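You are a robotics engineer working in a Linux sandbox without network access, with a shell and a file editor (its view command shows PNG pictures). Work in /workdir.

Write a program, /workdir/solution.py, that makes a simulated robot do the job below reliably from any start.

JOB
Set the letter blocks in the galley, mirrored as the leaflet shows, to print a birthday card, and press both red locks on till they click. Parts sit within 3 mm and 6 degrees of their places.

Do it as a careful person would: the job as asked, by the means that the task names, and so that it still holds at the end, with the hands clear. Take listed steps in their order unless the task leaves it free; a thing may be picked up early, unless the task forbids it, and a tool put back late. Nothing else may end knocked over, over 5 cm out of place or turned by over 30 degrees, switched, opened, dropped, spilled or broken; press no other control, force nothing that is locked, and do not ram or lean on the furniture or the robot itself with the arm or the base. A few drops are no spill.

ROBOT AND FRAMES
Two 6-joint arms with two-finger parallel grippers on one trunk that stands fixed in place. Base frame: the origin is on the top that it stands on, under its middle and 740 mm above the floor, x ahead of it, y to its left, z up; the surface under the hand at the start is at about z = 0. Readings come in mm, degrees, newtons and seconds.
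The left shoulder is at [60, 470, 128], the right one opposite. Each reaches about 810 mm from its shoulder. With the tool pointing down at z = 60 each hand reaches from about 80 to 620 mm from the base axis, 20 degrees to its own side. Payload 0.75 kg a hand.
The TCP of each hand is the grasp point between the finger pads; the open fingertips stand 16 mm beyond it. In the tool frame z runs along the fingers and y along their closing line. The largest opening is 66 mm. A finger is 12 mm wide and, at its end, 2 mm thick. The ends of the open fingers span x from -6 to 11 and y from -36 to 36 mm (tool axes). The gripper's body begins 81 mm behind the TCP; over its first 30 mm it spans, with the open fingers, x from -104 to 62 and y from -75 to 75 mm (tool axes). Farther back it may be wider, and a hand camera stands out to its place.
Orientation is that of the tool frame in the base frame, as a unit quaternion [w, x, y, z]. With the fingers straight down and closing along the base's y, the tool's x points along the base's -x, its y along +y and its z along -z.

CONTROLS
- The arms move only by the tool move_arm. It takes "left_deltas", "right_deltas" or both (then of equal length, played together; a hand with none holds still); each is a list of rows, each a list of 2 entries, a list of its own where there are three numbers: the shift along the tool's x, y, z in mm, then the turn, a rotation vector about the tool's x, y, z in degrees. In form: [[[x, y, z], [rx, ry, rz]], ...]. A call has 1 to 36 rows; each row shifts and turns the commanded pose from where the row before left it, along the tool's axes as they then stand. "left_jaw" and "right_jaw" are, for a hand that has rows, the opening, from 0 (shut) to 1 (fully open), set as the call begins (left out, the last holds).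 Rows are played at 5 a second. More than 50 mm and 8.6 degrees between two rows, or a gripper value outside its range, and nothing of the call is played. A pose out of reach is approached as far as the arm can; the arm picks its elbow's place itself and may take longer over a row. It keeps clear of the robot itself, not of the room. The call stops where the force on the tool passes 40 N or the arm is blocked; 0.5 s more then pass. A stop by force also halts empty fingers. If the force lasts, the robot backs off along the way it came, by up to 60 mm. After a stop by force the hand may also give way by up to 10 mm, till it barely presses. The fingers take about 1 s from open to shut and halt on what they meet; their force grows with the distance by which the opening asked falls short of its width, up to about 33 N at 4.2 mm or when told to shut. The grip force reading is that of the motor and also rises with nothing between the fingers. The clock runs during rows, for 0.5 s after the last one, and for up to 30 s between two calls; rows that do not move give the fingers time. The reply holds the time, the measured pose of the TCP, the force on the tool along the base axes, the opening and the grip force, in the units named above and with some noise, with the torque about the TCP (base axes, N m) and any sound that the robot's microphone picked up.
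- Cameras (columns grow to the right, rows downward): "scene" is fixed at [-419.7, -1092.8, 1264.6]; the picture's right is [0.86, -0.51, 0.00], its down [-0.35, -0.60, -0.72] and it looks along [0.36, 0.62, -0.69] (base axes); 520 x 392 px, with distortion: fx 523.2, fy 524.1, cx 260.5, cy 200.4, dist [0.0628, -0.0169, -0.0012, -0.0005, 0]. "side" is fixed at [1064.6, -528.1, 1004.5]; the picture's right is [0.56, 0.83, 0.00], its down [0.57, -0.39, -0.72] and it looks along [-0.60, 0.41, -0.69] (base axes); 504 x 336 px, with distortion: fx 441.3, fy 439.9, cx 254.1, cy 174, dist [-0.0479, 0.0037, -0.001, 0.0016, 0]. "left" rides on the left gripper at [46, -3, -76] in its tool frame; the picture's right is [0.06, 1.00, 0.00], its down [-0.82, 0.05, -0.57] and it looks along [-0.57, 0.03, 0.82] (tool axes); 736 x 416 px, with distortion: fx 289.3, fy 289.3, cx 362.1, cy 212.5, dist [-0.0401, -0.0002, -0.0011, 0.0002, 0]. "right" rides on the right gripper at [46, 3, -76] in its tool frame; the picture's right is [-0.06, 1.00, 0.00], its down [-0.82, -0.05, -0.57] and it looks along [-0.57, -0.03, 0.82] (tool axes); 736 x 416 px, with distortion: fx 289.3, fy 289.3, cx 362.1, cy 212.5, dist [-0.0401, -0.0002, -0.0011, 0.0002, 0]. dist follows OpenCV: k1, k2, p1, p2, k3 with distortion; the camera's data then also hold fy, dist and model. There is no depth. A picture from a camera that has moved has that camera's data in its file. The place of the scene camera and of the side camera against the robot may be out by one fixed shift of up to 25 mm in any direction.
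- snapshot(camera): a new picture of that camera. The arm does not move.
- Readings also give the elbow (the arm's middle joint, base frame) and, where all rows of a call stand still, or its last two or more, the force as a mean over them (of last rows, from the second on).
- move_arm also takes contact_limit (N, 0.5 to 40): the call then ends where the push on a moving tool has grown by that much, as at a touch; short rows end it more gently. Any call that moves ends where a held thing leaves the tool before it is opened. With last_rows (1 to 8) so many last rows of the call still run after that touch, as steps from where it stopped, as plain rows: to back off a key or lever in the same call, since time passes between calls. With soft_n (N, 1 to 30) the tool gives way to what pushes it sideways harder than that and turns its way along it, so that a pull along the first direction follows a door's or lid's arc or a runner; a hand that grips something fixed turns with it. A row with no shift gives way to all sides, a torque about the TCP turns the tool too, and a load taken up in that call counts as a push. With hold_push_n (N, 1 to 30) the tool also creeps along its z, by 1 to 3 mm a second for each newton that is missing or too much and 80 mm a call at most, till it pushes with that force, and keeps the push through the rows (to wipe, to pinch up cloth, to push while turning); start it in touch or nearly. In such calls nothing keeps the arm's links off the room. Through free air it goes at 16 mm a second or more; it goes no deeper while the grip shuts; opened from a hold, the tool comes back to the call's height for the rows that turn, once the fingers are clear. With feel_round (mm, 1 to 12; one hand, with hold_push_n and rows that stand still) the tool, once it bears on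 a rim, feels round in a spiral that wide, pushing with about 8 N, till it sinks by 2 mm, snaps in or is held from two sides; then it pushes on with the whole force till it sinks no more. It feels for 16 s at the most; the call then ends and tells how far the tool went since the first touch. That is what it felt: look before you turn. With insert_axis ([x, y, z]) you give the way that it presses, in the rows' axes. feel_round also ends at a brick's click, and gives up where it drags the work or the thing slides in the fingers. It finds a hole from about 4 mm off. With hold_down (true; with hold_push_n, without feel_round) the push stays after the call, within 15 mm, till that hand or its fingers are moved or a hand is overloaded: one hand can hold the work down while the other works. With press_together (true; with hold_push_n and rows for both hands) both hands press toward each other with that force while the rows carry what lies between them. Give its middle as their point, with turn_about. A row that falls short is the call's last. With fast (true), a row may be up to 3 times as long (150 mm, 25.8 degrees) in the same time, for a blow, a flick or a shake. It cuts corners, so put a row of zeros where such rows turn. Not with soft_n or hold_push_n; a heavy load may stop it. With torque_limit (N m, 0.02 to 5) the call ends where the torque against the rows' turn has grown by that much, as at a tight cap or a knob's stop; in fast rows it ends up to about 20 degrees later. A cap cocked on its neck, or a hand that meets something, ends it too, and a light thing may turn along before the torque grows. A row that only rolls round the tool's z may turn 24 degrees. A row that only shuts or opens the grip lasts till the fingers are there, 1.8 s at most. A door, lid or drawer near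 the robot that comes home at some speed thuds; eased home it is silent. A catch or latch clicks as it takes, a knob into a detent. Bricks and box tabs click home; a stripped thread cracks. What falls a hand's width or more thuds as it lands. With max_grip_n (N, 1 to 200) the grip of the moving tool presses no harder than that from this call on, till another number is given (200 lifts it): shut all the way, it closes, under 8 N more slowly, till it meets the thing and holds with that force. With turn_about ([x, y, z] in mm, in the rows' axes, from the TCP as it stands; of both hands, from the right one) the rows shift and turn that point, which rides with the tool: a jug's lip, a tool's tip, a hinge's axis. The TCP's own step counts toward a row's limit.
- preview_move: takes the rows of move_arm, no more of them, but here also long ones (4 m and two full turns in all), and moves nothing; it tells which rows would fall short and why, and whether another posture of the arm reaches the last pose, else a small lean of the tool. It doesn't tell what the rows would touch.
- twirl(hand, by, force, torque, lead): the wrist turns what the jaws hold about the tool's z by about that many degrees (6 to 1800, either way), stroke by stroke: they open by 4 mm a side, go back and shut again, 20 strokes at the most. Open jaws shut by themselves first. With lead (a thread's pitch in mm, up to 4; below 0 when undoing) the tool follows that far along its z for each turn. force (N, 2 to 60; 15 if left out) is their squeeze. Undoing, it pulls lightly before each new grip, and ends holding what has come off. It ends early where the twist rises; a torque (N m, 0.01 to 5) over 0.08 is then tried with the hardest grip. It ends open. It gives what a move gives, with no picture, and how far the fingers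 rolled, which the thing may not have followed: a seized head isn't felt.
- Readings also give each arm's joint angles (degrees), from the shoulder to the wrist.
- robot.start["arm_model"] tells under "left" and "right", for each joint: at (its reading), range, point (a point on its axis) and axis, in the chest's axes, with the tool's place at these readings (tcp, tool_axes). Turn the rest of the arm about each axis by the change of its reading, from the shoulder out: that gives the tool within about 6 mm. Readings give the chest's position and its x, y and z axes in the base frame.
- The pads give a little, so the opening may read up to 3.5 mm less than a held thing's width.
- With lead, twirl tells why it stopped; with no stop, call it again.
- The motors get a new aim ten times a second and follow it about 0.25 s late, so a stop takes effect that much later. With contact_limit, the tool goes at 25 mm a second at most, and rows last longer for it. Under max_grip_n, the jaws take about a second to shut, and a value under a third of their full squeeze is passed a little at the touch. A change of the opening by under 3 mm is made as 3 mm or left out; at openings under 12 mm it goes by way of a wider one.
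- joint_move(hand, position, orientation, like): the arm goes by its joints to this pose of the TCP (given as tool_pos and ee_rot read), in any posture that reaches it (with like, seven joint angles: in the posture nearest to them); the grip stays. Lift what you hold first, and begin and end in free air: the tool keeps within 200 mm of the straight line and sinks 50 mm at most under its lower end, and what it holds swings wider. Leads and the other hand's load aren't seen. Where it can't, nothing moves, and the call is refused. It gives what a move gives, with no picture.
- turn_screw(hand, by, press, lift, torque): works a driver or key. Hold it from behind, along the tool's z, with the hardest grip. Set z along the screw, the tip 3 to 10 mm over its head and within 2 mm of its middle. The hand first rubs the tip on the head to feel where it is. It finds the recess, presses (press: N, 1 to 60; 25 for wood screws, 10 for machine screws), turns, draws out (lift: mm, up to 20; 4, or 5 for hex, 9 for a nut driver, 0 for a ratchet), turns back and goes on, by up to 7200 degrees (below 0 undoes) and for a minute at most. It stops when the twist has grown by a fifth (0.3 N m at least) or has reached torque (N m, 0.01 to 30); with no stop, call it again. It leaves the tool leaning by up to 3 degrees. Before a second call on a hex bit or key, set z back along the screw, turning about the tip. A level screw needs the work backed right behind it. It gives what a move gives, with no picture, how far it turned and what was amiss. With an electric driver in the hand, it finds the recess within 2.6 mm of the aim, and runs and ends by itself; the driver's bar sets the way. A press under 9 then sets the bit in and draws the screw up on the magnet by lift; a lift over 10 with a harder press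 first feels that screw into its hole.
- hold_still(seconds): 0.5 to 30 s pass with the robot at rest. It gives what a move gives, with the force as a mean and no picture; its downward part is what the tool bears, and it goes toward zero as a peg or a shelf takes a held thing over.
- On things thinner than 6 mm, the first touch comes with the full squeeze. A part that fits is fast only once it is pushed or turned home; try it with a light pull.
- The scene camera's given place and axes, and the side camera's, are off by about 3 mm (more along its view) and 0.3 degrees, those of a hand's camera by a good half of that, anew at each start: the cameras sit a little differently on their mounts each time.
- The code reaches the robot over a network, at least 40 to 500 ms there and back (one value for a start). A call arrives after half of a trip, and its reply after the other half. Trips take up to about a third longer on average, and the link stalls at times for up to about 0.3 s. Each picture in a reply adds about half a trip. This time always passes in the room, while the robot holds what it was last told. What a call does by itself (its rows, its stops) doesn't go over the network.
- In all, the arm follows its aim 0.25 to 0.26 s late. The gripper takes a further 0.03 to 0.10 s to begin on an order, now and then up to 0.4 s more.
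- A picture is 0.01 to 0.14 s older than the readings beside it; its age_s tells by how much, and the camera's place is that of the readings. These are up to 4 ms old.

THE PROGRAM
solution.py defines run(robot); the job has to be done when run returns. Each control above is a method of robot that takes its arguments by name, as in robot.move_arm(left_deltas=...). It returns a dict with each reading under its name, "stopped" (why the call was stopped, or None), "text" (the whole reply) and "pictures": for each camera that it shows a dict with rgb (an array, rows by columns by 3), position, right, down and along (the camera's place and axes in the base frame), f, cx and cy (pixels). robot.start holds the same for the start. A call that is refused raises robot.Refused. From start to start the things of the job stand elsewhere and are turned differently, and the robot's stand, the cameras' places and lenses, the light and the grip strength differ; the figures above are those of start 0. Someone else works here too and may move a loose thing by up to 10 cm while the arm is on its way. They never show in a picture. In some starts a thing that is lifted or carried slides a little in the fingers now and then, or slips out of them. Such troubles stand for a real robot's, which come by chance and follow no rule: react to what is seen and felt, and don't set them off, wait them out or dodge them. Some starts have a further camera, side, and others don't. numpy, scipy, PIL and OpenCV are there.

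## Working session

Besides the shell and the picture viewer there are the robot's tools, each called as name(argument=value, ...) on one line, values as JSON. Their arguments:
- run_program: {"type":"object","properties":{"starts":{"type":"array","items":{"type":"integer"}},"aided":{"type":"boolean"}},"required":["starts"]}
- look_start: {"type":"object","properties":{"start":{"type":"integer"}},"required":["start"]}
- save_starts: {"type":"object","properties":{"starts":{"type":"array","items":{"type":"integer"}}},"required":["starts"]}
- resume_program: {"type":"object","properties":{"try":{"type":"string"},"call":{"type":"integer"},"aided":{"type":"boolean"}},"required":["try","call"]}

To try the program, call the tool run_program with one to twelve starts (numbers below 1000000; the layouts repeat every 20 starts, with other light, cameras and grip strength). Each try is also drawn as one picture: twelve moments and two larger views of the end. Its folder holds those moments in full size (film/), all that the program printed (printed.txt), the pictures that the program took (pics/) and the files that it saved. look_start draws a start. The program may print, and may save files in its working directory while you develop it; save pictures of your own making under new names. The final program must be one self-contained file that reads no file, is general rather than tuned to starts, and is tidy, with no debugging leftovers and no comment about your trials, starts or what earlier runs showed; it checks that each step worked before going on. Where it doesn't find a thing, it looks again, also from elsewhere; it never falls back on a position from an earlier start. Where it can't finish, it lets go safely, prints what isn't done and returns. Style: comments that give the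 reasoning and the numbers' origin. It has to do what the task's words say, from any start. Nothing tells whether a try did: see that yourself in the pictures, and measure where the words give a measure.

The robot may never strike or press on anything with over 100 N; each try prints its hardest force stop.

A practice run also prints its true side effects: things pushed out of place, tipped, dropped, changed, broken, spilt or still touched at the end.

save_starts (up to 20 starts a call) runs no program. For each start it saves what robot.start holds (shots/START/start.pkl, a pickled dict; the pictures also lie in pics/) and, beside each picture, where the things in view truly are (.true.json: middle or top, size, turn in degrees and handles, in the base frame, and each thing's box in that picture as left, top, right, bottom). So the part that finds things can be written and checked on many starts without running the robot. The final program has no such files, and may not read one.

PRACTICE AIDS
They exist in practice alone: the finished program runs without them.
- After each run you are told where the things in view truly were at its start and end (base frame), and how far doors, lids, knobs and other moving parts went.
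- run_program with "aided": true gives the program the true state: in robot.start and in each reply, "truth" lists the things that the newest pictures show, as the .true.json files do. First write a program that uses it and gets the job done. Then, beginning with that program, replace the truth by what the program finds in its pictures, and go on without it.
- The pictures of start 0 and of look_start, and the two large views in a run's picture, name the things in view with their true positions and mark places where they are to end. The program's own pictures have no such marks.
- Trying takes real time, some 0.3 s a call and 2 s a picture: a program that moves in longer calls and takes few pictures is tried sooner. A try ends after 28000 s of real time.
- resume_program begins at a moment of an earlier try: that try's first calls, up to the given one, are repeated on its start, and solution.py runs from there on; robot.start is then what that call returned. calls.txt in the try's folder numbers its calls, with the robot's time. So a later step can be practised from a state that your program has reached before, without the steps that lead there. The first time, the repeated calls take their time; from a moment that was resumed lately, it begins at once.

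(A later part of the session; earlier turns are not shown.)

```bash
cd /workdir; cat src/a_base.py src/b_vision.py
```

```text
"""Sets HAPPY BIRTHDAY in the type galley and presses the two line locks on.

The arms are soft and their readings are degrees off, while a block has under a millimetre of play in
its channel. So the galley, whose shape is known, serves as the ruler: every picture of it refines
a model of the arm's errors, and each part is steered home by pictures that show both it and the galley.

Lengths are in mm and angles in degrees. A pose is a 4 x 4 matrix. The sizes of the parts and of the
fingers are measured in the hand cameras' pictures; those of the gripper come from the robot's description.
"""
import itertools
import math
from dataclasses import dataclass

import cv2
import numpy as np
from scipy.spatial.transform import Rotation

# ---------------------------------------------------------------------------------------------- the parts

# Galley frame: origin on the table under its middle, x towards the closed end.
RAIL_TOP, FLOOR = 12.0, 4.0
CHANNEL_Y, CHANNEL_HALF = 29.05, 17.75
GALLEY_OUTLINE = [(-124.6, -60), (124, -60), (124, 60), (-124.6, 60), (-124.6, 46.8), (75.6, 46.8), (75.6, 11.3),
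                  (-124.6, 11.3), (-124.6, -11.3), (104.6, -11.3), (104.6, -46.8), (-124.6, -46.8)]
PIN_TOP = 20.0
# The leaflet starts each word at its channel's end stop and ends it at the lock's pin: word, y, stop x, pin x.
LINES = [("HAPPY", CHANNEL_Y, 75.6, -65.2), ("BIRTHDAY", -CHANNEL_Y, 104.6, -96.4)]

# Block frame: origin under its middle, y up the letter. Set right, it is parallel to the galley frame.
BLOCK_LENGTH, BODY_TOP, BLOCK_TOP = 34.0, 20.6, 23.0
WIDTH = dict(H=26.3, A=27.5, P=22.9, Y=26.6, B=23.7, I=12.4, R=24.4, T=21.8, D=25.4)
# The raised, mirrored letters: outlines run anticlockwise, holes clockwise.
GLYPHS = dict(
    H=[[(-11.1, -14.5), (-5.1, -14.5), (-5.1, -2.7), (5.1, -2.7), (5.1, -14.5), (11.1, -14.5), (11.1, 14.5),
        (5.1, 14.5), (5.1, 2.7), (-5.1, 2.7), (-5.1, 14.5), (-11.1, 14.5)]],
    A=[[(-12, -14.5), (-5.5, -14.5), (-4, -8.8), (4, -8.8), (5.5, -14.5), (12, -14.5), (3.7, 14.5), (-3.7, 14.5)],
       [(2.8, -3.9), (-2.8, -3.9), (0, 6.9)]],
    P=[[(4.2, -14.5), (9.4, -14.5), (9.4, 14.5), (-0.3, 14.5), (-4.5, 14.2), (-7.9, 11.6), (-9.7, 7.6), (-9.7, 3.4),
        (-7.9, -0.5), (-4.6, -3), (-0.2, -3.5), (4.2, -3.5)],
       [(4.2, 9.5), (4.2, 1.5), (-0.3, 1.4), (-3.4, 2), (-4.9, 5.5), (-3.4, 9.1), (-0.3, 9.7)]],
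    Y=[[(-3.25, -14.5), (3.25, -14.5), (3.25, -2.3), (11.6, 14.5), (4.85, 14.5), (0, 3.6), (-4.85, 14.5),
        (-11.6, 14.5), (-3.25, -2.3)]],
    B=[[(9.7, -14.5), (9.7, 14.5), (-0.7, 14.5), (-4.9, 13.9), (-8.1, 10.9), (-9.3, 7), (-8.5, 3.2), (-6.8, 0.9),
        (-9.7, -3), (-10.2, -7.2), (-8.8, -11.1), (-5.4, -14), (-1.2, -14.5)],
       [(4.3, 9.8), (4.3, 2.7), (-0.2, 2.5), (-3, 3.1), (-4.2, 6.3), (-3.1, 9.3), (-0.2, 10)],
       [(4.3, -2.2), (4.3, -9.7), (-0.8, -10), (-3.8, -9.2), (-5, -5.8), (-3.7, -2.7), (-0.7, -1.9)]],
    I=[[(-4.4, -14.5), (4.4, -14.5), (4.4, 14.5), (-4.4, 14.5)]],
    R=[[(4.6, -14.5), (10.3, -14.5), (10.3, 14.5), (-0.6, 14.5), (-4.7, 14), (-8.2, 11.2), (-9.9, 7.7), (-10, 3.6),
        (-8.2, -0.2), (-4.3, -3.4), (-10.5, -14.5), (-4.3, -14.5), (0.3, -3.6), (4.6, -3.6)],
       [(4.6, 9.5), (4.6, 1.5), (-0.3, 1.4), (-3.6, 2), (-5.2, 5.5), (-3.6, 9), (-0.3, 9.7)]],
    T=[[(-2.6, -14.5), (2.6, -14.5), (2.6, 9.5), (9.15, 9.5), (9.15, 14.5), (-9.15, 14.5), (-9.15, 9.5), (-2.6, 9.5)]],
    D=[[(10.6, -14.5), (10.6, 14.5), (2.9, 14.5), (-2.1, 14.1), (-6.4, 11.5), (-9.2, 7.6), (-10.7, 2.5),
        (-10.7, -2.5), (-9.2, -7.6), (-6.4, -11.5), (-2.1, -14.1), (2.9, -14.5)],
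       [(4.8, 9.2), (4.8, -9.2), (2.3, -9.8), (-1.5, -8.9), (-4.3, -5), (-5.2, 0), (-4.3, 5), (-1.5, 8.9), (2.3, 9.8)]])
SYMMETRIC = "HI"            # the same after half a turn
LOCK, LOCK_RADIUS, LOCK_TOP = "lock", 12.0, 26.0
TRAY_FLOOR = 5.0


def size(kind):
    if kind == LOCK:
        return np.array([2 * LOCK_RADIUS, 2 * LOCK_RADIUS, LOCK_TOP])
    return np.array([WIDTH[kind], BLOCK_LENGTH, BLOCK_TOP])


def corners(kind):
    """Points whose hull is the part."""
    w, l, h = size(kind)
    if kind == LOCK:
        ring = [(w / 2 * math.cos(a), w / 2 * math.sin(a)) for a in np.arange(12) * math.pi / 6]
    else:
        ring = [(-w / 2, -l / 2), (w / 2, -l / 2), (w / 2, l / 2), (-w / 2, l / 2)]
    return np.array([(x, y, z) for z in (0, h) for x, y in ring])


# ---------------------------------------------------------------------------------------------- poses

X, Y, Z = range(3)


def turn(axis, angle):
    c, s = math.cos(math.radians(angle)), math.sin(math.radians(angle))
    i, j = (axis + 1) % 3, (axis + 2) % 3
    T = np.eye(4)
    T[i, i], T[j, j], T[j, i], T[i, j] = c, c, s, -s
    return T


def shift(x=0.0, y=0.0, z=0.0):
    T = np.eye(4)
    T[:3, 3] = x, y, z
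    return T


def pose(rotation, position):
    T = shift(*position)
    T[:3, :3] = rotation.as_matrix()
    return T


def inverse(T):
    U = np.eye(4)
    U[:3, :3] = T[:3, :3].T
    U[:3, 3] = -U[:3, :3] @ T[:3, 3]
    return U


def apply(T, points):
    return np.asarray(points, float) @ T[:3, :3].T + T[:3, 3]


def twist(v):
    """The pose for a shift and a rotation vector."""
    return pose(Rotation.from_rotvec(v[3:], degrees=True), v[:3])


def untwist(T):
    return np.r_[T[:3, 3], Rotation.from_matrix(T[:3, :3]).as_rotvec(degrees=True)]


def heading(T):
    return math.degrees(math.atan2(T[1, 0] - T[0, 1], T[0, 0] + T[1, 1]))


def tilt(T):
    return math.degrees(math.acos(min(1.0, max(-1.0, T[2, 2]))))


def level(T):
    """The same place and heading, standing straight."""
    return shift(*T[:3, 3]) @ turn(Z, heading(T))


def apart(A, B):
    """Horizontal distance of two poses."""
    return math.hypot(A[0, 3] - B[0, 3], A[1, 3] - B[1, 3])


def unit(v):
    return v / (np.linalg.norm(v, axis=-1, keepdims=True) + 1e-9)


# ---------------------------------------------------------------------------------------------- the arm

DOWN = turn(Y, 180)         # fingers straight down, the camera on the side towards the robot
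SHOULDERS = dict(left=(60, 470, 128), right=(60, -470, 128))
UPPER_ARM, FOREARM, HAND = 305.9, 300.0, 199.7      # from the joint axes of the arm model
FULL_OPENING = 66.0
TIP = np.array([3.1, 0, 16])                        # the middle between the fingertips, tool frame


def forward(hand, q):
    """Tool pose for: waist, shoulder (up), elbow (down), forearm roll, wrist bend (down), tool roll."""
    return (shift(*SHOULDERS[hand]) @ turn(Z, q[0]) @ turn(Y, -q[1]) @ shift(UPPER_ARM) @ turn(Y, q[2])
            @ shift(FOREARM) @ turn(X, q[3]) @ turn(Y, q[4]) @ turn(X, q[5]) @ shift(HAND) @ turn(Y, 90))


def joints(hand, T):
    """The elbow-up joint angles for a tool pose, or a stack of them; out of reach the elbow comes out straight."""
    w = np.moveaxis(T[..., :3, 3] - T[..., :3, 2] * HAND - SHOULDERS[hand], -1, 0)
    bend = np.arccos(np.clip((np.sum(w * w, 0) - UPPER_ARM ** 2 - FOREARM ** 2) / (2 * UPPER_ARM * FOREARM), -1, 1))
    rise = np.arctan2(w[2], np.hypot(w[0], w[1])) + np.arctan2(FOREARM * np.sin(bend), UPPER_ARM + FOREARM * np.cos(bend))
    waist, dip = np.arctan2(w[1], w[0]), bend - rise
    along = np.stack([np.cos(waist) * np.cos(dip), np.sin(waist) * np.cos(dip), -np.sin(dip)], -1)      # the forearm
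    across = np.stack([-np.sin(waist), np.cos(waist), 0 * waist], -1)
    (xa, ya, za), (_, _, zb), (_, _, zc) = (np.einsum("...i,...ij->j...", v, T[..., :3, :3])
                                            for v in (along, across, np.cross(along, across)))
    return np.degrees(np.stack([waist, rise, bend, np.arctan2(zb, -zc), np.arccos(np.clip(za, -1, 1)),
                                np.arctan2(ya, -xa)], -1))


def joint_path(hand, a, b, step):
    """Joint angles from a to b, both included, that carry the TCP along a straight line in steps of at most step mm.

    The rolls go by their joints, so that they take the way round that their range allows."""
    start, end = forward(hand, a)[:3, 3], forward(hand, b)[:3, 3]
    swing = max(np.abs(b - a)[3:].max(), abs(b[0] - a[0]), Rotation.from_matrix(
        forward(hand, a)[:3, :3].T @ forward(hand, b)[:3, :3]).magnitude() * 180 / math.pi)
    path = [a]
    for t in np.linspace(0, 1, 1 + math.ceil(max(np.linalg.norm(end - start) / step, swing / 6, 1)))[1:-1]:
        q = a + (b - a) * t
        for _ in range(4):
            T = forward(hand, q)
            T[:3, 3] = start + (end - start) * t
            arm = joints(hand, T)[:3]
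            q[4] += (q[2] - q[1]) - (arm[2] - arm[1])
            q[:3] = arm
        path.append(q)
    return path + [b]


def levers(q):
    """How level upper arm, forearm and hand lie: their weights load the joints in this proportion."""
    return np.cos(np.radians([q[1], q[2] - q[1], q[4] + q[2] - q[1]]))


# ---------------------------------------------------------------------------------------------- pictures

WOOD, RED, SCARLET, INKLESS = range(4)      # a picture's feature layers


class Picture:
    """A hand camera's picture, with its feature layers and the mask of what may be measured."""

    def __init__(self, data):
        self.lens = np.array([[data["f"], 0, data["cx"]], [0, data["fy"], data["cy"]], [0, 0, 1]])
        self.dist = np.array(data["dist"], float)
        axes = np.array([data["right"], data["down"], data["along"]]).T
        self.read = pose(Rotation.from_matrix(axes), data["position"])      # the camera's pose as the motors tell it
        self.rgb = np.asarray(data["rgb"], np.uint8)
        self.free = np.ones(self.rgb.shape[:2], np.uint8)
        r, g, b = cv2.split(cv2.GaussianBlur(self.rgb.astype(np.float32), (0, 0), 0.7))
        # Red less blue tells wood from the grey, white and blue around it, also in shade. A lock has as little green
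        # as blue, wood has more. The last layer tells bare wood from the dark letters at any brightness.
        self.layers = cv2.merge([r - b, r, r - g - 1.5 * np.maximum(g - b, 0),
                                 0.6 * np.log(r + 20) + 2 * (r - b) / (r + b + 20)])

    def project(self, points):
        """Pixels of points in the camera's frame."""
        depth = np.maximum(points[..., 2], 1.0)
        x, y = points[..., 0] / depth, points[..., 1] / depth
        k1, k2, p1, p2, _ = self.dist
        r = np.minimum(x * x + y * y, 4)
        g = 1 + k1 * r + k2 * r * r
        u = np.stack([x * g + 2 * p1 * x * y + p2 * (r + 2 * x * x), y * g + p1 * (r + 2 * y * y) + 2 * p2 * x * y], -1)
        return u * np.diag(self.lens)[:2] + self.lens[:2, 2]

    @staticmethod
    def sample(image, pixels):
        u = pixels.astype(np.float32)
        if u.ndim == 2:
            return cv2.remap(image, u[None, :, 0], u[None, :, 1], cv2.INTER_LINEAR)[0]
        return cv2.remap(image, u[..., 0], u[..., 1], cv2.INTER_LINEAR)

    def plan(self, image, T, xs, ys, z):
        """The image as it falls on the plane at height z of the frame T (given in the camera's frame)."""
        x, y = np.meshgrid(xs, ys)
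        return self.sample(image, self.project(apply(T, np.stack([x, y, np.full_like(x, z, float)], -1))))

    def hide(self, mask, points, margin):
        """Strikes the hull of these points (camera frame) from a mask."""
        if points[:, 2].min() > 10:
            hull = cv2.convexHull(np.round(self.project(points)).astype(np.int32))
            cv2.fillConvexPoly(mask, hull, 0)
            cv2.polylines(mask, [hull], True, 0, 2 * margin + 1)

    def hide_fingers(self, tool, opening, margin):
        """Strikes the fingers, given the tool's pose in the camera's frame, and the picture's border."""
        self.free[:] = 1
        for side in (1, -1):
            outline = np.array([(7.9, 4.4, 16), (7.5, 0, 16), (-1.3, 0, 16), (-13.9, 1, -19), (19, 36, -35)])
            a, b, c, d, e = self.project(apply(tool, (outline + (0, opening / 2, 0)) * (1, side, 1)))
            far = a[0] + side * 900
            polygon = np.array([a, b, c, c + 5 * (d - c), (far, 900), (far, e[1] - 12), e])
            cv2.fillPoly(self.free, [np.round(polygon).astype(np.int32)], 0)
        self.free = cv2.erode(self.free, np.ones((2 * margin + 1,) * 2, np.uint8), borderValue=0)


# ---------------------------------------------------------------------------------------------- edge models
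# A model takes the camera's place in the thing's frame and gives rows of: a point on an edge, the edge's
# direction, the direction in which the layer falls off across it, and the layer.

def outline_edges(polygon, z, step, inset, layer):
    rows = []
    polygon = np.array(polygon, float)
    for a, b in zip(polygon, np.roll(polygon, -1, 0)):
        length = np.linalg.norm(b - a)
        d = (b - a) / length
        spare = min(inset, length / 2)
        n = max(1, round((length - 2 * spare) / step))
        for s in spare + (length - 2 * spare) * (np.arange(n) + 0.5) / n:
            rows.append([*(a + d * s), z, *d, 0, d[1], -d[0], 0, layer])
    return np.array(rows)


def facing(edges, eye):
    return np.sum(edges[:, 6:9] * (eye - edges[:, :3]), 1) > 0


GALLEY_EDGES = outline_edges(GALLEY_OUTLINE, RAIL_TOP, 2.0, 1.0, WOOD)
GLYPH_EDGES = {k: np.vstack([outline_edges(c, BLOCK_TOP, 1.0, 0.8, RED) for c in GLYPHS[k]]) for k in GLYPHS}
BODY_EDGES = {k: outline_edges(corners(k)[:4, :2], BODY_TOP, 1.0, 1.5, WOOD) for k in GLYPHS}


def galley_edges(_eye):
    return GALLEY_EDGES


def block_edges(letter, eye, body=True):
    """Where a wall faces the camera, the colour changes at its foot, not at its top."""
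    glyph, box = GLYPH_EDGES[letter].copy(), BODY_EDGES[letter].copy()
    glyph[facing(glyph, eye), 2] = BODY_TOP
    glyph[:, 6:9] *= -1
    box[facing(box, eye), 2] = 0
    return np.vstack([glyph, box]) if body else glyph


def lock_edges(eye):
    """The cylinder's silhouette: the far side of its top, the near side of its foot and the two lines between."""
    a = np.radians(np.arange(0, 360, 5.0))
    out = np.c_[np.cos(a), np.sin(a), 0 * a]
    rim = np.c_[LOCK_RADIUS * out, np.cross([0, 0, 1], out), out, np.full(len(a), SCARLET)]
    wall = facing(rim, eye)
    rim[:, 2] = np.where(wall, 0 if eye[2] > 0 else LOCK_TOP, LOCK_TOP if eye[2] > LOCK_TOP else 0)
    distance = math.hypot(eye[0], eye[1])
    if distance < 1.5 * LOCK_RADIUS:
        return rim
    sides = []
    for sign in (1, -1):
        b = math.atan2(eye[1], eye[0]) + sign * math.acos(LOCK_RADIUS / distance)
        n = np.array([math.cos(b), math.sin(b), 0])
        sides += [[*(LOCK_RADIUS * n + (0, 0, z)), 0, 0, 1, *n, SCARLET] for z in np.arange(2, LOCK_TOP - 1, 1.5)]
    return np.vstack([rim, sides])


def part_edges(kind, body=True):
    return lock_edges if kind == LOCK else lambda eye: block_edges(kind, eye, body)


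@dataclass
class Fit:
    T: np.ndarray           # the thing in the camera's frame
    cov: np.ndarray
    edges: np.ndarray
    seen: np.ndarray        # the edge points in view
    good: np.ndarray        # those that the picture bears out

    @property
    def quality(self):
        """The share borne out; a thing that is mostly hidden can't score high."""
        return self.good.sum() / max(self.seen.sum(), 40)


def find_edges(picture, mask, T, edges, reach):
    """Looks across each edge, up to reach pixels either way, for the strongest step near it."""
    points = edges[:, :3]
    u = picture.project(apply(T, points))
    along = unit(picture.project(apply(T, points + 0.1 * edges[:, 3:6])) - u)
    across = np.c_[along[:, 1], -along[:, 0]]
    across *= np.sign(np.sum(across * (picture.project(apply(T, points + 0.1 * edges[:, 6:9])) - u), 1))[:, None]
    steps = np.arange(-reach - 1, reach + 1.01, 0.5)
    line = u[:, None] + steps[None, :, None] * across[:, None]
    i = np.arange(len(edges))
    profile = sum(picture.sample(picture.layers, line + k * along[:, None]) for k in (-1, 0, 1)) / 3
    profile = profile[i, :, edges[:, 9].astype(int)]
    fall, steps = profile[:, :-2] - profile[:, 2:], steps[1:-1]
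    peak = (fall[:, 1:-1] >= fall[:, :-2]) & (fall[:, 1:-1] > fall[:, 2:])
    score = np.where(peak, fall[:, 1:-1] * np.exp(-0.5 * (steps[1:-1] / reach) ** 2), 0)
    k = score.argmax(1) + 1
    a, b, c = fall[i, k - 1], fall[i, k], fall[i, k + 1]
    offset = steps[k] + 0.25 * (a - c) / np.minimum(a - 2 * b + c, -1e-6)
    seen = (picture.sample(mask, u) > 0) & (apply(T, points)[:, 2] > 20)
    found = seen & (score.max(1) > 0) & (b > 3)          # 3 grey levels a pixel stand clear of the grain
    return u, across, offset, seen, found


NUDGES = [twist(0.01 * e) for e in np.eye(6)]


def fit_edges(picture, model, prior, cov, reaches, start=None, mask=None):
    """The pose that best agrees with the picture's edges and with a prior pose of covariance cov.

    Blur makes bright areas a little wider; that is fitted along, for each layer."""
    mask = picture.free if mask is None else mask
    T = prior if start is None else start
    weight = np.eye(9) / 0.25 ** 2
    weight[:6, :6] = np.linalg.inv(cov)
    x = np.zeros(9)
    for reach in reaches:
        edges = model(inverse(T)[:3, 3])
        u, across, offset, seen, found = find_edges(picture, mask, T, edges, reach)
        J = np.stack([np.sum((picture.project(apply(T @ n, edges[:, :3])) - u) * across, 1) / 0.01 for n in NUDGES]
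                     + [edges[:, 9] == layer for layer in (WOOD, RED, SCARLET)], 1)
        off_prior = np.r_[untwist(inverse(prior) @ T), 0, 0, 0]
        x[:6] = 0
        for scale in np.geomspace(reach, max(0.5, reach / 5), 5):
            w = found / (1 + ((offset - J @ x) / scale) ** 2) ** 2 / max(0.6, reach / 3) ** 2
            H = J.T @ (J * w[:, None]) + weight
            x = np.linalg.solve(H, J.T @ (w * offset) - weight @ off_prior)
        T = T @ twist(x[:6])
    return Fit(T, np.linalg.inv(H)[:6, :6], edges, seen, found & (abs(offset - J @ x) < 1))


def spread(*sigmas):
    return np.diag(np.square(np.array(sigmas, float)))


def pixels_per_mm(picture, T):
    return picture.lens[0, 0] / max(T[2, 3], 50)


# ---------------------------------------------------------------------------------------------- searching

def galley_template(step, angle):
    """+1 on the galley's wood, -1 in its channels and in a band round it."""
    half = round(152 / step)
    layers = np.zeros((2, 2 * half + 1, 2 * half + 1), np.uint8)
    for layer, polygon in zip(layers, (GALLEY_OUTLINE, [(-134, -70), (134, -70), (134, 70), (-134, 70)])):
        points = np.array(polygon) @ turn(Z, angle)[:2, :2].T / step + half
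        cv2.fillPoly(layer, [np.round(points * 16).astype(np.int32)], 1, shift=4)
    return 2 * layers[0].astype(np.float32) - layers[1]


def galley_wood(picture):
    """+1 for reddish-brown, -1 for anything else; 0 where hidden, and on the blocks' yellower wood."""
    r, g, b = cv2.split(picture.rgb.astype(np.float32))
    brown = (r - b > 0.25 * (r + 10)) & (g - b > 0.1 * (r - b))
    return np.where(brown, g - b < 0.58 * (r - b), -1.0).astype(np.float32) * picture.free


def search_galley(pictures, cameras, centre, radius, angles, step):
    """The best-matching galley poses, one for each angle, from the pictures laid together on the rails' plane."""
    span = np.arange(-radius - 152, radius + 152 + step / 2, step)
    xs, ys = centre[0] + span, centre[1] + span
    total = weight = 0
    for picture, camera in zip(pictures, cameras):
        view = picture.plan(galley_wood(picture), inverse(camera), xs, ys, RAIL_TOP)
        total, weight = total + view, weight + abs(view)
    mosaic = (total / np.maximum(weight, 1)).astype(np.float32)
    found = []
    for angle in angles:
        template = galley_template(step, angle)
        _, score, _, (i, j) = cv2.minMaxLoc(cv2.matchTemplate(mosaic, template, cv2.TM_CCORR))
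        half = len(template) // 2
        found.append((score * step ** 2, shift(xs[i + half], ys[j + half]) @ turn(Z, angle)))
    return sorted(found, key=lambda f: -f[0])


class LetterMatcher:
    """Correlates round patches of a top view with every letter at every tenth degree."""
    STEP, RADIUS = 1.5, 14      # mm a pixel, pixels

    def __init__(self):
        span = np.arange(-self.RADIUS, self.RADIUS + 1)
        i, j = np.meshgrid(span, span)
        inside = np.hypot(i, j) <= self.RADIUS
        self.i, self.j = i[inside], j[inside]
        self.keys, patterns, masks = [], [], []
        for letter, contours in GLYPHS.items():
            drawing = np.ones((256, 256), np.float32)       # 4 pixels a millimetre
            cv2.fillPoly(drawing, [np.round(np.array(c) * 4 + 128).astype(np.int32) for c in contours], 0)
            drawing = cv2.GaussianBlur(drawing, (0, 0), 3.5)
            for angle in range(0, 180 if letter in SYMMETRIC else 360, 10):
                p = np.c_[self.i, self.j] * self.STEP @ turn(Z, angle)[:2, :2]
                mask = np.all(abs(p) < size(letter)[:2] / 2, 1)
                pattern = Picture.sample(drawing, p * 4 + 128)
                self.keys.append((letter, angle))
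                patterns.append(unit((pattern - pattern[mask].mean()) * mask))
                masks.append(mask)
        self.patterns, self.masks = np.float32(patterns).T, np.float32(masks).T
        bare = np.maximum(self.patterns, 0)
        self.bare = bare / bare.sum(0)

    def scores(self, view, tan, rows, columns):
        """Faint patterns score low, and so do those that aren't tan round the letter."""
        around = rows[:, None] + self.j, columns[:, None] + self.i
        patches = view[around] - view[around].mean(1, keepdims=True)
        count = self.masks.sum(0)
        variance = np.square(patches) @ self.masks - np.square(patches @ self.masks) / count
        match = patches @ self.patterns / np.sqrt(variance + 0.015 * count)
        return match * np.minimum(1, np.float32(tan[around]) @ self.bare / 0.7)


MATCHER = LetterMatcher()


def peaks(scores, places, least, distance):
    """Indices of the best scores, no two of them closer than distance."""
    kept = []
    for k in np.argsort(-scores):
        if scores[k] < least:
            break
        if all(np.linalg.norm(places[k] - places[other]) > distance for other in kept):
            kept.append(k)
    return kept


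def disc_mean(view, radius):
    n = math.ceil(radius)
    disc = np.float32(np.hypot(*np.mgrid[-n:n + 1, -n:n + 1]) <= radius)
    return cv2.filter2D(np.float32(view), -1, disc / disc.sum(), borderType=cv2.BORDER_CONSTANT)


def reaches_for(picture, T, error):
    """Search widths in pixels that close in from an error in millimetres."""
    return np.geomspace(max(3.0, error * pixels_per_mm(picture, T)), 2, 4)


def search_parts(picture, T, x_range, y_range, cov, mask=None, kinds=None):
    """Blocks and locks that stand upright near z = 0 of the frame T (given in the camera's frame): (kind, fit, score)."""
    mask = picture.free if mask is None else mask
    step, border = MATCHER.STEP, MATCHER.RADIUS + 1
    xs, ys = (np.arange(low - border * step, high + border * step, step) for low, high in (x_range, y_range))
    blur = max(0.3, 0.5 * pixels_per_mm(picture, T @ shift(np.mean(x_range), np.mean(y_range))))
    layers = cv2.GaussianBlur(picture.layers, (0, 0), blur)
    inner = np.zeros((len(ys), len(xs)), bool)
    inner[border:-border, border:-border] = True
    found = []

    def refine(kind, row, column, angle, score):
        guess = T @ shift(xs[column], ys[row]) @ turn(Z, angle)
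        fit = fit_edges(picture, part_edges(kind), guess, cov, reaches_for(picture, guess, 2.5), mask=mask)
        return kind, fit, score + fit.quality

    letters = [k for k in kinds or GLYPHS if k != LOCK]
    if letters:
        view = picture.plan(layers, T, xs, ys, BLOCK_TOP - 1)
        visible = picture.plan(mask, T, xs, ys, BLOCK_TOP - 1)
        tan = view[..., WOOD] > 0.22 * (view[..., RED] + 10)
        rows, columns = np.nonzero(inner & (disc_mean(tan, 12) > 0.1) & (disc_mean(visible, 10) > 0.97))
        if len(rows):
            scores = MATCHER.scores(view[..., INKLESS], tan, rows, columns)
            scores[:, [letter not in letters for letter, _ in MATCHER.keys]] = -1
            places = np.c_[rows, columns] * step
            for k in peaks(scores.max(1), places, 0.55, 14):
                # Similar letters peak at slightly different places: try the best few that differ.
                near = np.nonzero(np.linalg.norm(places - places[k], axis=1) < 5)[0]
                best = scores[near].max(0)
                trials = []
                for t in np.argsort(-best):
                    letter, angle = MATCHER.keys[t]
                    if len(trials) == 3 or best[t] < best.max() - 0.2:
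                        break
                    if all(letter != l or abs((angle - a + 180) % 360 - 180) > 40 for l, a, _ in trials):
                        trials.append((letter, angle, t))
                found.append(max((refine(l, rows[n], columns[n], a, best[t]) for l, a, t in trials
                                  for n in [near[scores[near, t].argmax()]]), key=lambda f: f[2]))
    if kinds is None or LOCK in kinds:
        # A lock is red both where its top and where its foot would be.
        red = np.float32(layers[..., SCARLET] > 0.3 * (layers[..., RED] + 25))
        cover = sum(disc_mean(picture.plan(red, T, xs, ys, z), LOCK_RADIUS / step) for z in (0, LOCK_TOP)) / 2
        cover *= inner & (picture.plan(mask, T, xs, ys, LOCK_TOP) > 0)
        rows, columns = np.nonzero((cover > 0.7) & (cover == cv2.dilate(cover, np.ones((9, 9)))))
        for k in peaks(cover[rows, columns], np.c_[rows, columns] * step, 0.7, 22)[:8]:
            found.append(refine(LOCK, rows[k], columns[k], 0, cover[rows[k], columns[k]]))
    # A letter's stroke passes for an I; of two finds that overlap only the better one stands.
    found = [f for f in found if f[1].quality > 0.66 and f[2] > 1.42]
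    places = np.array([(inverse(T) @ fit.T)[:2, 3] for _, fit, _ in found])
    return [found[k] for k in peaks(np.array([f[2] for f in found]), places, 0, 16)]


def finger_offset(pictures, tool):
    """How far the open fingers lie from where the camera's given place puts them (tool frame).

    They are black and stay put in the picture, so the brightest value of each pixel shows them cleanly."""
    picture = pictures[0]
    light = cv2.GaussianBlur(np.max([p.rgb.mean(2) for p in pictures], 0).astype(np.float32), (0, 0), 0.7)
    points, normals = [], []
    for side in (1, -1):
        for a, b, n in (((14.1, 22.6, -19.1), (7.9, 4.4, 16), 14), ((7.5, 0, 16), (-1.3, 0, 16), 8),
                        ((-1.3, 0, 16), (-13.9, 3.4, -19.1), 14)):
            line = (np.linspace(a, b, n + 4)[2:-2] + (0, FULL_OPENING / 2, 0)) * (1, side, 1)
            d = unit(np.diff(picture.project(apply(tool, line[[0, -1]])), axis=0)[0])
            points.append(line)
            normals.append(np.tile(side * np.array([-d[1], d[0]]), (n, 1)))
    points, normals = np.vstack(points), np.vstack(normals)
    offset = np.zeros(3)
    for step, width in ((1.0, 2.5), (0.5, 1.5), (0.2, 1.0), (0.07, 0.8)):
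        n = 6 if step == 1 else 3
        trials = offset + step * np.array(list(itertools.product(range(-n, n + 1), repeat=3)))
        u = picture.project(apply(tool, trials[:, None] + points))
        outside, inside = (picture.sample(light, u + s * width * normals) for s in (1, -1))
        offset = trials[np.sum((outside - inside) / (outside + inside + 40), 1).argmax()]
    return offset


def leaflet_plane(pictures, cameras):
    """The leaflet as x = a + b y + c z, from print matched between pictures and triangulated; None if not seen."""
    sift, matcher, views, cloud = cv2.SIFT_create(), cv2.BFMatcher(), [], [np.zeros((0, 3))]
    for picture, camera in zip(pictures, cameras):
        keys, codes = sift.detectAndCompute(cv2.cvtColor(picture.rgb, cv2.COLOR_RGB2GRAY), picture.free)
        if len(keys) > 10:
            u = cv2.undistortPoints(np.array([k.pt for k in keys])[:, None], picture.lens, picture.dist)[:, 0]
            views.append((camera[:3, 3], unit(np.c_[u, np.ones(len(u))] @ camera[:3, :3].T), codes))
    for (a, rays_a, codes_a), (b, rays_b, codes_b) in itertools.combinations(views, 2):
        pairs = [m for m, n in matcher.knnMatch(codes_a, codes_b, k=2) if m.distance < 0.75 * n.distance]
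        u, v = rays_a[[m.queryIdx for m in pairs]], rays_b[[m.trainIdx for m in pairs]]
        cos = np.sum(u * v, 1)
        s = (u @ (b - a) - cos * (v @ (b - a))) / (1 - cos * cos + 1e-9)
        t = cos * s - v @ (b - a)
        on_a, on_b = a + u * s[:, None], b + v * t[:, None]
        cloud.append(on_a[(np.linalg.norm(on_a - on_b, axis=1) < 2) & (cos < 0.99) & (s > 50) & (t > 50)])
    cloud = np.vstack(cloud)
    cloud = cloud[(cloud[:, 2] > 35) & (cloud[:, 0] > 300) & (cloud[:, 0] < 800)]       # above the parts, on the table
    if len(cloud) < 25:
        return None
    A, random, best = np.c_[np.ones(len(cloud)), cloud[:, 1:]], np.random.default_rng(0), np.zeros(len(cloud), bool)
    for _ in range(400):
        three = random.choice(len(cloud), 3, replace=False)
        plane = np.linalg.lstsq(A[three], cloud[three, 0], rcond=None)[0]
        on = abs(A @ plane - cloud[:, 0]) < 3
        if on.sum() > best.sum() and abs(plane[1]) < 0.5 and 0.1 < plane[2] < 1.2:
            best = on
    return np.linalg.lstsq(A[best], cloud[best, 0], rcond=None)[0] if best.sum() >= 25 else None
```

```bash
cd /workdir; cat src/c_robot.py src/d_plan.py
```

```text
# ---------------------------------------------------------------------------------------------- the robot's errors

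class Setback(Exception):
    """A step didn't work out; it can be tried again."""


class Calibration:
    """A Kalman filter over each arm's errors and the galley's place.

    An arm has six joint offsets, four sags under its own weight and six errors of the camera's mount."""
    ARM_SIGMAS = [1.5, 1.5, 1.5, 3, 3, 3] + [0.5] * 4 + [0.4] * 3 + [0.25] * 3
    UNMODELLED = spread(0.3, 0.3, 0.3, 0.1, 0.1, 0.1)       # of the tool's pose, from one posture to the next
    FIRST = dict(left=0, right=16)

    def __init__(self):
        self.x = np.zeros(35)
        self.P = spread(*self.ARM_SIGMAS * 2, 0, 0, 0)
        self.mounts = {}

    def errors(self, hand, q, x=None):
        e = (self.x if x is None else x)[self.FIRST[hand]:]
        upper, fore, wrist = levers(q)
        return e[:6] + (0, -e[6] * upper - e[7] * fore, e[8] * fore, 0, e[9] * wrist, 0)

    def tool(self, hand, q, x=None):
        """Where the tool truly is at these motor angles."""
        return forward(hand, q + self.errors(hand, q, x))

    def motors(self, hand, T):
        q = joints(hand, T)
        return q - self.errors(hand, q - self.errors(hand, q))

    def mount(self, hand, x=None):
        """The camera in the tool's frame."""
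        first = self.FIRST[hand]
        return twist((self.x if x is None else x)[first + 10:first + 16]) @ self.mounts[hand]

    def camera(self, hand, q, x=None):
        return self.tool(hand, q, x) @ self.mount(hand, x)

    def galley(self, x=None):
        x = self.x if x is None else x
        return shift(x[32], x[33]) @ turn(Z, x[34])

    def shift_fingers(self, hand, offset):
        first = self.FIRST[hand]
        self.x[first + 10:first + 13] = -offset

    def place_galley(self, T):
        self.x[32:] = T[0, 3], T[1, 3], heading(T)
        self.P[32:] = self.P[:, 32:] = 0
        self.loosen_galley(30, 10)

    def loosen_galley(self, distance, angle):
        self.P[32:, 32:] += spread(distance, distance, angle)

    def forget(self, hand):
        """Keeps the estimates but not the confidence in them, for a second pass over the same pictures."""
        own = slice(self.FIRST[hand], self.FIRST[hand] + 16)
        self.P[own] = self.P[:, own] = 0
        self.P[own, own] = spread(*self.ARM_SIGMAS)

    def expect(self, hand, q):
        """The galley in the camera's frame, its derivatives by the state, and its covariance."""
        def seen(x):
            return inverse(self.camera(hand, q, x)) @ self.galley(x)
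        T, H, first = seen(self.x), np.zeros((6, 35)), self.FIRST[hand]
        for i in [*range(first, first + 16), 32, 33, 34]:
            H[:, i] = untwist(inverse(T) @ seen(self.x + 0.01 * (np.arange(35) == i))) / 0.01
        by_tool = H[:, first + 10:first + 16]
        return T, H, H @ self.P @ H.T + by_tool @ self.UNMODELLED @ by_tool.T

    def update(self, expected, H, cov, fit):
        """Takes in a fit that had this expectation as its prior."""
        gain = self.P @ H.T @ np.linalg.inv(cov)
        self.x = self.x + gain @ untwist(inverse(expected) @ fit.T)
        self.P = self.P - gain @ (cov - fit.cov) @ gain.T


# ---------------------------------------------------------------------------------------------- moving an arm

class Arm:
    """Moves one arm to true poses.

    A joint stays short of its aim by its sag and, against its way, by its friction: both are added to the aim."""
    FRICTION = np.array([0.27, 0.55, 0.48, 0.15, 0.11, 0.32])       # aim less reading, half the gap between the two ways
    STILL = [[0.0, 0.0, 0.0], [0.0, 0.0, 0.0]]

    def __init__(self, robot, hand, calibration):
        self.robot, self.hand, self.calibration = robot, hand, calibration
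        self.side = 1 if hand == "left" else -1
        self.posture = list(robot.start[hand + "_joint angles"])
        self.bias = np.zeros(6)
        self.note(robot.start)
        self.aim, self.aim_known = forward(hand, self.q), False
        calibration.mounts[hand] = inverse(self.aim) @ Picture(robot.snapshot(camera=hand)["pictures"][hand]).read

    def note(self, reply):
        w, *xyz = reply[self.hand + "_ee_rot"]
        self.q = joints(self.hand, pose(Rotation.from_quat([*xyz, w]), reply[self.hand + "_tool_pos"]))
        self.opening = reply[self.hand + "_gripper_width"]
        self.text = reply["text"]

    @property
    def tool(self):
        return self.calibration.tool(self.hand, self.q)

    def snapshot(self):
        picture = Picture(self.robot.snapshot(camera=self.hand)["pictures"][self.hand])
        self.q = picture.q = joints(self.hand, picture.read @ inverse(self.calibration.mounts[self.hand]))
        picture.hand = self.hand
        picture.hide_fingers(inverse(self.calibration.mount(self.hand)), self.opening, 3)
        return picture

    def sag(self, q):
        upper, fore, wrist = levers(q)
        return self.bias + (0, 0.55 * (upper + fore) + 0.4 * wrist, -0.68 * fore - 0.4 * wrist, 0, -0.3 * wrist, 0)

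    def aims(self, path):
        """The poses to command so that the motors follow this path of joint angles."""
        steps = np.diff(path, axis=0)
        ways = np.sign(steps) * (np.abs(steps) > 0.03)
        return [forward(self.hand, q + self.sag(q) + way * self.FRICTION) for q, way in zip(path, [ways[0], *ways])]

    def rows(self, poses):
        rows = []
        for a, b in zip([self.aim] + poses, poses):
            step = untwist(inverse(a) @ b)
            n = math.ceil(max(np.linalg.norm(step[:3]) / 48, np.linalg.norm(step[3:]) / 8.4, 1e-9))     # a row's limits
            parts = [a @ twist(step * k / n) for k in range(n + 1)]
            rows += [untwist(inverse(c) @ d).reshape(2, 3).tolist() for c, d in zip(parts, parts[1:])]
        return rows

    def play(self, poses, opening=None, rest=0, **options):
        """Commands these poses in turn; tells whether the robot went through with it."""
        rows = self.rows(poses) + [self.STILL] * rest
        if opening is not None:
            options[self.hand + "_jaw"] = min(1.0, opening / FULL_OPENING)
        self.aim = poses[-1] if poses else self.aim
        for first in range(0, len(rows), 36):
            reply = self.robot.move_arm(**{self.hand + "_deltas": rows[first:first + 36]}, **options)
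            self.note(reply)
            if reply["stopped"] or "out of reach" in reply["text"]:
                log("STOPPED", reply["stopped"], [l for l in reply["text"].split("\n") if "reach" in l])   #D
                self.aim, self.aim_known = forward(self.hand, self.q), False
                return False
        return True

    def jump(self, T):
        """Commands a pose outright, in free air; after that the aim is known again."""
        q = self.calibration.motors(self.hand, T)
        self.aim, self.aim_known = forward(self.hand, q + self.sag(q)), True
        x, y, z, w = Rotation.from_matrix(self.aim[:3, :3]).as_quat().tolist()
        like = [q[0], 78.8 - q[1], 0.0, q[2] + 11.2, *q[3:]]       # the robot counts two joints from other zeros
        self.note(self.robot.joint_move(hand=self.hand, position=self.aim[:3, 3].tolist(), orientation=[w, x, y, z],
                                        like=[float(a) for a in like]))

    def route(self, poses, step=35):
        path = [self.q]
        for T in poses:
            path += joint_path(self.hand, path[-1], self.calibration.motors(self.hand, T), step)[1:]
        return path

    def can_follow(self, path):
        poses = self.aims(path)
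        poses = poses[::-1][::math.ceil(len(poses) / 36)][::-1]
        rows = [untwist(inverse(a) @ b).reshape(2, 3).tolist() for a, b in zip([self.aim] + poses, poses)]
        return "fall short" not in self.robot.preview_move(**{self.hand + "_deltas": rows})["text"]

    def follow(self, path, opening=None, free=True):
        """Drives the motors along the path. In free air, what they then miss tells how the sag is misjudged."""
        done = self.play(self.aims(path), opening)
        if done and free:
            moved = np.abs(path[-1] - path[-2]) > 0.15
            self.bias += 0.25 * moved * np.clip(path[-1] - self.q, -0.6, 0.6)
        return done

    def move(self, T, opening=None, step=35, free=True):
        return self.follow(self.route([T], step), opening, free)

    def steer(self, held, goal, free=True, step=5):
        """A short move of a frame that rides with the tool.

        The big joints stick and then jump by millimetres. So the wrist does what it can, and the shoulder the
        height, as long as that leaves the frame within 1.5 degrees of straight."""
        def miss(q):
            return untwist(inverse(goal) @ self.calibration.tool(self.hand, q) @ held)
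        q, level_enough = self.q.copy(), abs(miss(self.q)[2]) < 1.2
        active = [3, 4, 5] if level_enough else [1, 3, 4, 5]
        used = [0, 1, 5] if level_enough else [0, 1, 2, 5]
        for _ in range(2):
            J = np.stack([(miss(q + 0.01 * np.eye(6)[j]) - miss(q)) / 0.01 for j in active], 1)
            q[active] -= np.linalg.lstsq(J[used], miss(q)[used], rcond=1e-4)[0]
        if np.hypot(*miss(q)[3:5]) > 1.5 or np.abs(q - self.q).max() > 6:
            return self.move(goal @ inverse(held), step=step, free=free)
        n = math.ceil(max(np.linalg.norm(miss(self.q)[:3]) / step, 1))
        return self.follow(list(np.linspace(self.q, q, n + 1)), free=free)

    def settle(self, held, goal, across, upright, tries=4):
        """Steers until the frame is within these distances of the goal; returns what it misses by."""
        for k in range(tries + 1):
            miss = untwist(inverse(goal) @ self.tool @ held)
            log("    settle", k, miss)   #D
            if k == tries or (np.all(np.abs(miss[:2]) < across) and abs(miss[2]) < upright
                              and np.abs(miss[3:]).max() < 1.6):
                return miss
            self.steer(held, goal)

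    def relax(self):
        """Stops pressing: aims at where the arm is."""
        self.play([forward(self.hand, self.q + self.sag(self.q))])

    def grip(self, opening):
        self.play([], opening, rest=1)
        for _ in range(3):      # the fingers may begin late
            if abs(self.opening - opening) < 2:
                break
            before = self.opening
            self.play([], rest=1)
            if abs(self.opening - before) < 0.3:
                break


# ---------------------------------------------------------------------------------------------- choosing grasps

CARRY = 48.0            # a carried part's underside: 17 mm over a lock on a tray, and no far drop if it slips
GRIP_HEIGHT = 11.5      # fingertips over a part's underside: they stay 3.5 mm over the rails
# The gripper's outline in the tool frame: body, camera, wrist and open fingers.
GRIPPER = np.array([(x, s * y, z) for s in (1, -1) for x, y, z in
                    [(-104, 35, -81), (-104, 35, -111), (-25, 75, -81), (25, 75, -81), (62, 35, -68), (62, 35, -111),
                     (40, 40, -200), (-40, 40, -200), (0, 56, -19), (0, 36, 16)]], float)
# A finger's inner and outer corners, y counted from its pad, at four heights over its tip.
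FINGER = np.array([(x, y, 16 - h) for h in (0, 6, 12, 18) for x in np.linspace(-1.3 - 0.36 * h, 7.9 + 0.18 * h, 3)
                   for y in (0, 2.2 + 0.26 * h, 4.4 + 0.52 * h)])


@dataclass(eq=False)
class Part:
    kind: str
    T: np.ndarray           # in the base frame
    score: float = 0.0


@dataclass(eq=False)
class Place:
    kind: str
    name: str
    T: np.ndarray           # in the galley's frame, with the line packed tight against its stop
    before: "Place"         # its neighbour on the stop's side, or None
    found: np.ndarray = None        # where its part was last seen, once that is set


@dataclass
class Plan:
    cost: float
    hand: str
    part: Part
    facing: np.ndarray      # which of the part's look-alike poses is meant, in its frame
    grasp: np.ndarray       # the tool in that pose's frame
    opening: float
    stopover: np.ndarray = None     # where to put the part down, if it can't go straight to its place


def list_places():
    """All places in the leaflet's order: the two words, then the locks."""
    blocks, locks = [], []
    for word, y, x, pin in LINES:
        before = None
        for n, letter in enumerate(word):
            before = Place(letter, f"{letter}, letter {n + 1} of {word}", shift(x - WIDTH[letter] / 2, y, FLOOR), before)
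            blocks.append(before)
            x -= WIDTH[letter]
        locks.append(Place(LOCK, f"the lock of {word}", shift(pin, y, FLOOR), before))
    return blocks + locks


def look_alikes(kind):
    return [turn(Z, a) for a in (range(0, 360, 30) if kind == LOCK else (0, 180) if kind in SYMMETRIC else (0,))]


def grasp_pose(kind, spin, lean):
    """The tool in the part's frame. Unspun, it holds a block by its ends, so that the fingers are over the rails.

    Leaning about the closing line keeps the part upright. The I is narrower than a finger and is held
    off-centre, away from its neighbour."""
    aside = -2.0 if kind == "I" and spin % 180 == 0 else 0
    return shift(aside, 0, GRIP_HEIGHT) @ turn(Z, spin) @ turn(Y, lean) @ DOWN @ shift(*-TIP)


def at_height(T, z):
    T = T.copy()
    T[..., 2, 3] = z
    return T


def ramp(value, easy, limit):
    """0 where a value is easy, rising to 1 at its limit, and infinite beyond."""
    t = np.maximum((value - easy) / (limit - easy), 0)
    return np.where(t > 1, np.inf, t * t)


def finger_room(tool, opening, parts):
    """The fingers' least distance from these parts on their way straight down to the tool pose."""
    points = apply(tool, np.vstack([(FINGER + (0, opening / 2, 0)) * (1, side, 1) for side in (1, -1)]))
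    room = 50.0
    for part in parts:
        if apart(part.T, tool) < 90:
            box = apply(part.T, corners(part.kind))
            low = points[points[:, 2] < box[:, 2].max() + 1]
            hull = cv2.convexHull(np.float32(box[:, :2]))
            room = min([room] + [-cv2.pointPolygonTest(hull, (float(x), float(y)), True) for x, y, _ in low])
    return room


class Planner:
    SPINS, LEANS = (0, 180, 90, 270), (0, 8, -8, 16, -16, 24, -24, 32, -32)
    STOPOVER_COST = 2.0

    def __init__(self, calibration):
        self.calibration = calibration
        self.leaflet = np.array([400.0, 0, 0.5])        # until it is seen, taken to stand right behind the galley
        self.free_spots = np.zeros((0, 2))

    def clearances(self, tools):
        """The gripper's distance from the leaflet, from the mast at the origin and from the nearer shoulder's axis."""
        x, y, z = np.moveaxis(np.einsum("...ij,nj->...ni", tools[..., :3, :3], GRIPPER) + tools[..., None, :3, 3], -1, 0)
        a, b, c = self.leaflet
        return (((a + b * y + c * z - x) / math.sqrt(1 + b * b + c * c)).min(-1), np.hypot(x, y).min(-1),
                np.hypot(x - SHOULDERS["left"][0], abs(y) - SHOULDERS["left"][1]).min(-1))

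    def keeps_clear(self, tools):
        """Whether a path stays 15 mm off the leaflet, or at least as far off as its ends are."""
        leaflet = self.clearances(tools)[0]
        return leaflet.min() >= min(15, leaflet[0] - 1, leaflet[-1] - 1)

    def strain(self, hand, tools):
        """How awkward tool poses are for an arm; infinite where it can't take them."""
        first = Calibration.FIRST[hand]
        true = joints(hand, tools)
        q = true - self.calibration.x[first:first + 6]
        leaflet, mast, shoulder = self.clearances(tools)
        return (2 * ramp(np.minimum(q, true)[..., 2], 55, 22)       # a straight elbow makes the tool wander
                + ramp(q[..., 4], 105, 122) + ramp(q[..., 4], 40, 20) + ramp(abs(q[..., 3]), 50, 80)
                + ramp(abs(q[..., 5]), 150, 168) + ramp(q[..., 2], 140, 160)
                + 2 * ramp(leaflet, 25, 6) + ramp(mast, 70, 45) + 4 * ramp(shoulder, 125, 70))

    def visit(self, hand, poses, grasps):
        """The strain of having a part at each pose, and over it, with each grasp."""
        poses, grasps = np.array(poses)[:, None], np.array(grasps)
        return np.maximum(self.strain(hand, poses @ grasps), self.strain(hand, at_height(poses, CARRY) @ grasps))

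    def plans(self, part, place, others, neighbours):
        """The ways to take a part to its place, the easiest first."""
        kind = part.kind
        ways = [(spin, lean) for spin in self.SPINS[:2 if kind == LOCK else 4] for lean in self.LEANS]
        grasps = [grasp_pose(kind, spin, lean) for spin, lean in ways]
        leaning = np.array([(lean / 32) ** 2 for _, lean in ways])
        target = self.calibration.galley() @ place.T
        snug = [np.inf if spin % 180 else 0.15 * max(0, 2 - finger_room(target @ g, size(kind)[1] + 4, neighbours))
                for (spin, _), g in zip(ways, grasps)]
        setting = {hand: self.visit(hand, [target], grasps)[0] + snug + leaning for hand in SHOULDERS}
        picks = []
        for hand in SHOULDERS:
            strain = self.visit(hand, [part.T @ f for f in look_alikes(kind)], grasps)
            for i, k in zip(*np.nonzero(np.isfinite(strain))):
                facing, width = look_alikes(kind)[i], size(kind)[0 if ways[k][0] % 180 else 1]
                # 7 mm a side forgives any miss; 4 mm gets between close neighbours.
                crowding, opening = min((cost + 3 * ramp(finger_room(part.T @ facing @ grasps[k], width + 2 * gap, others),
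                                                         4, -3), width + 2 * gap) for gap, cost in ((7, 0), (4, 0.3)))
                picks.append((k, Plan(0.6 * strain[i, k] + crowding, hand, part, facing, grasps[k], opening)))
        plans = [Plan(**{**vars(p), "cost": p.cost + setting[p.hand][k]}) for k, p in picks]
        if min([p.cost for p in plans] + [np.inf]) > self.STOPOVER_COST:
            plans += self.stopovers(picks, grasps, leaning, setting, others)
        return sorted((p for p in plans if np.isfinite(p.cost)), key=lambda p: p.cost)

    def stopovers(self, picks, grasps, leaning, setting, others):
        """Plans that put the part on the bare table, to be taken again the other way round or by the other hand."""
        spots = [shift(x, y) @ turn(Z, angle) for x, y in self.free_spots
                 if all(apart(shift(x, y), other.T) > 60 for other in others) for angle in range(0, 360, 30)]
        if not spots:
            return []
        there = {hand: 0.6 * self.visit(hand, spots, grasps) for hand in SHOULDERS}
        onward = np.min([(there[hand] + setting[hand]).min(1) for hand in SHOULDERS], 0)
        plans = []
        for k, pick in picks:
            rest = there[pick.hand][:, k] + onward
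            cost = pick.cost + 0.5 * leaning[k] + rest.min() + self.STOPOVER_COST
            plans.append(Plan(**{**vars(pick), "cost": cost, "stopover": spots[rest.argmin()]}))
        return plans
```

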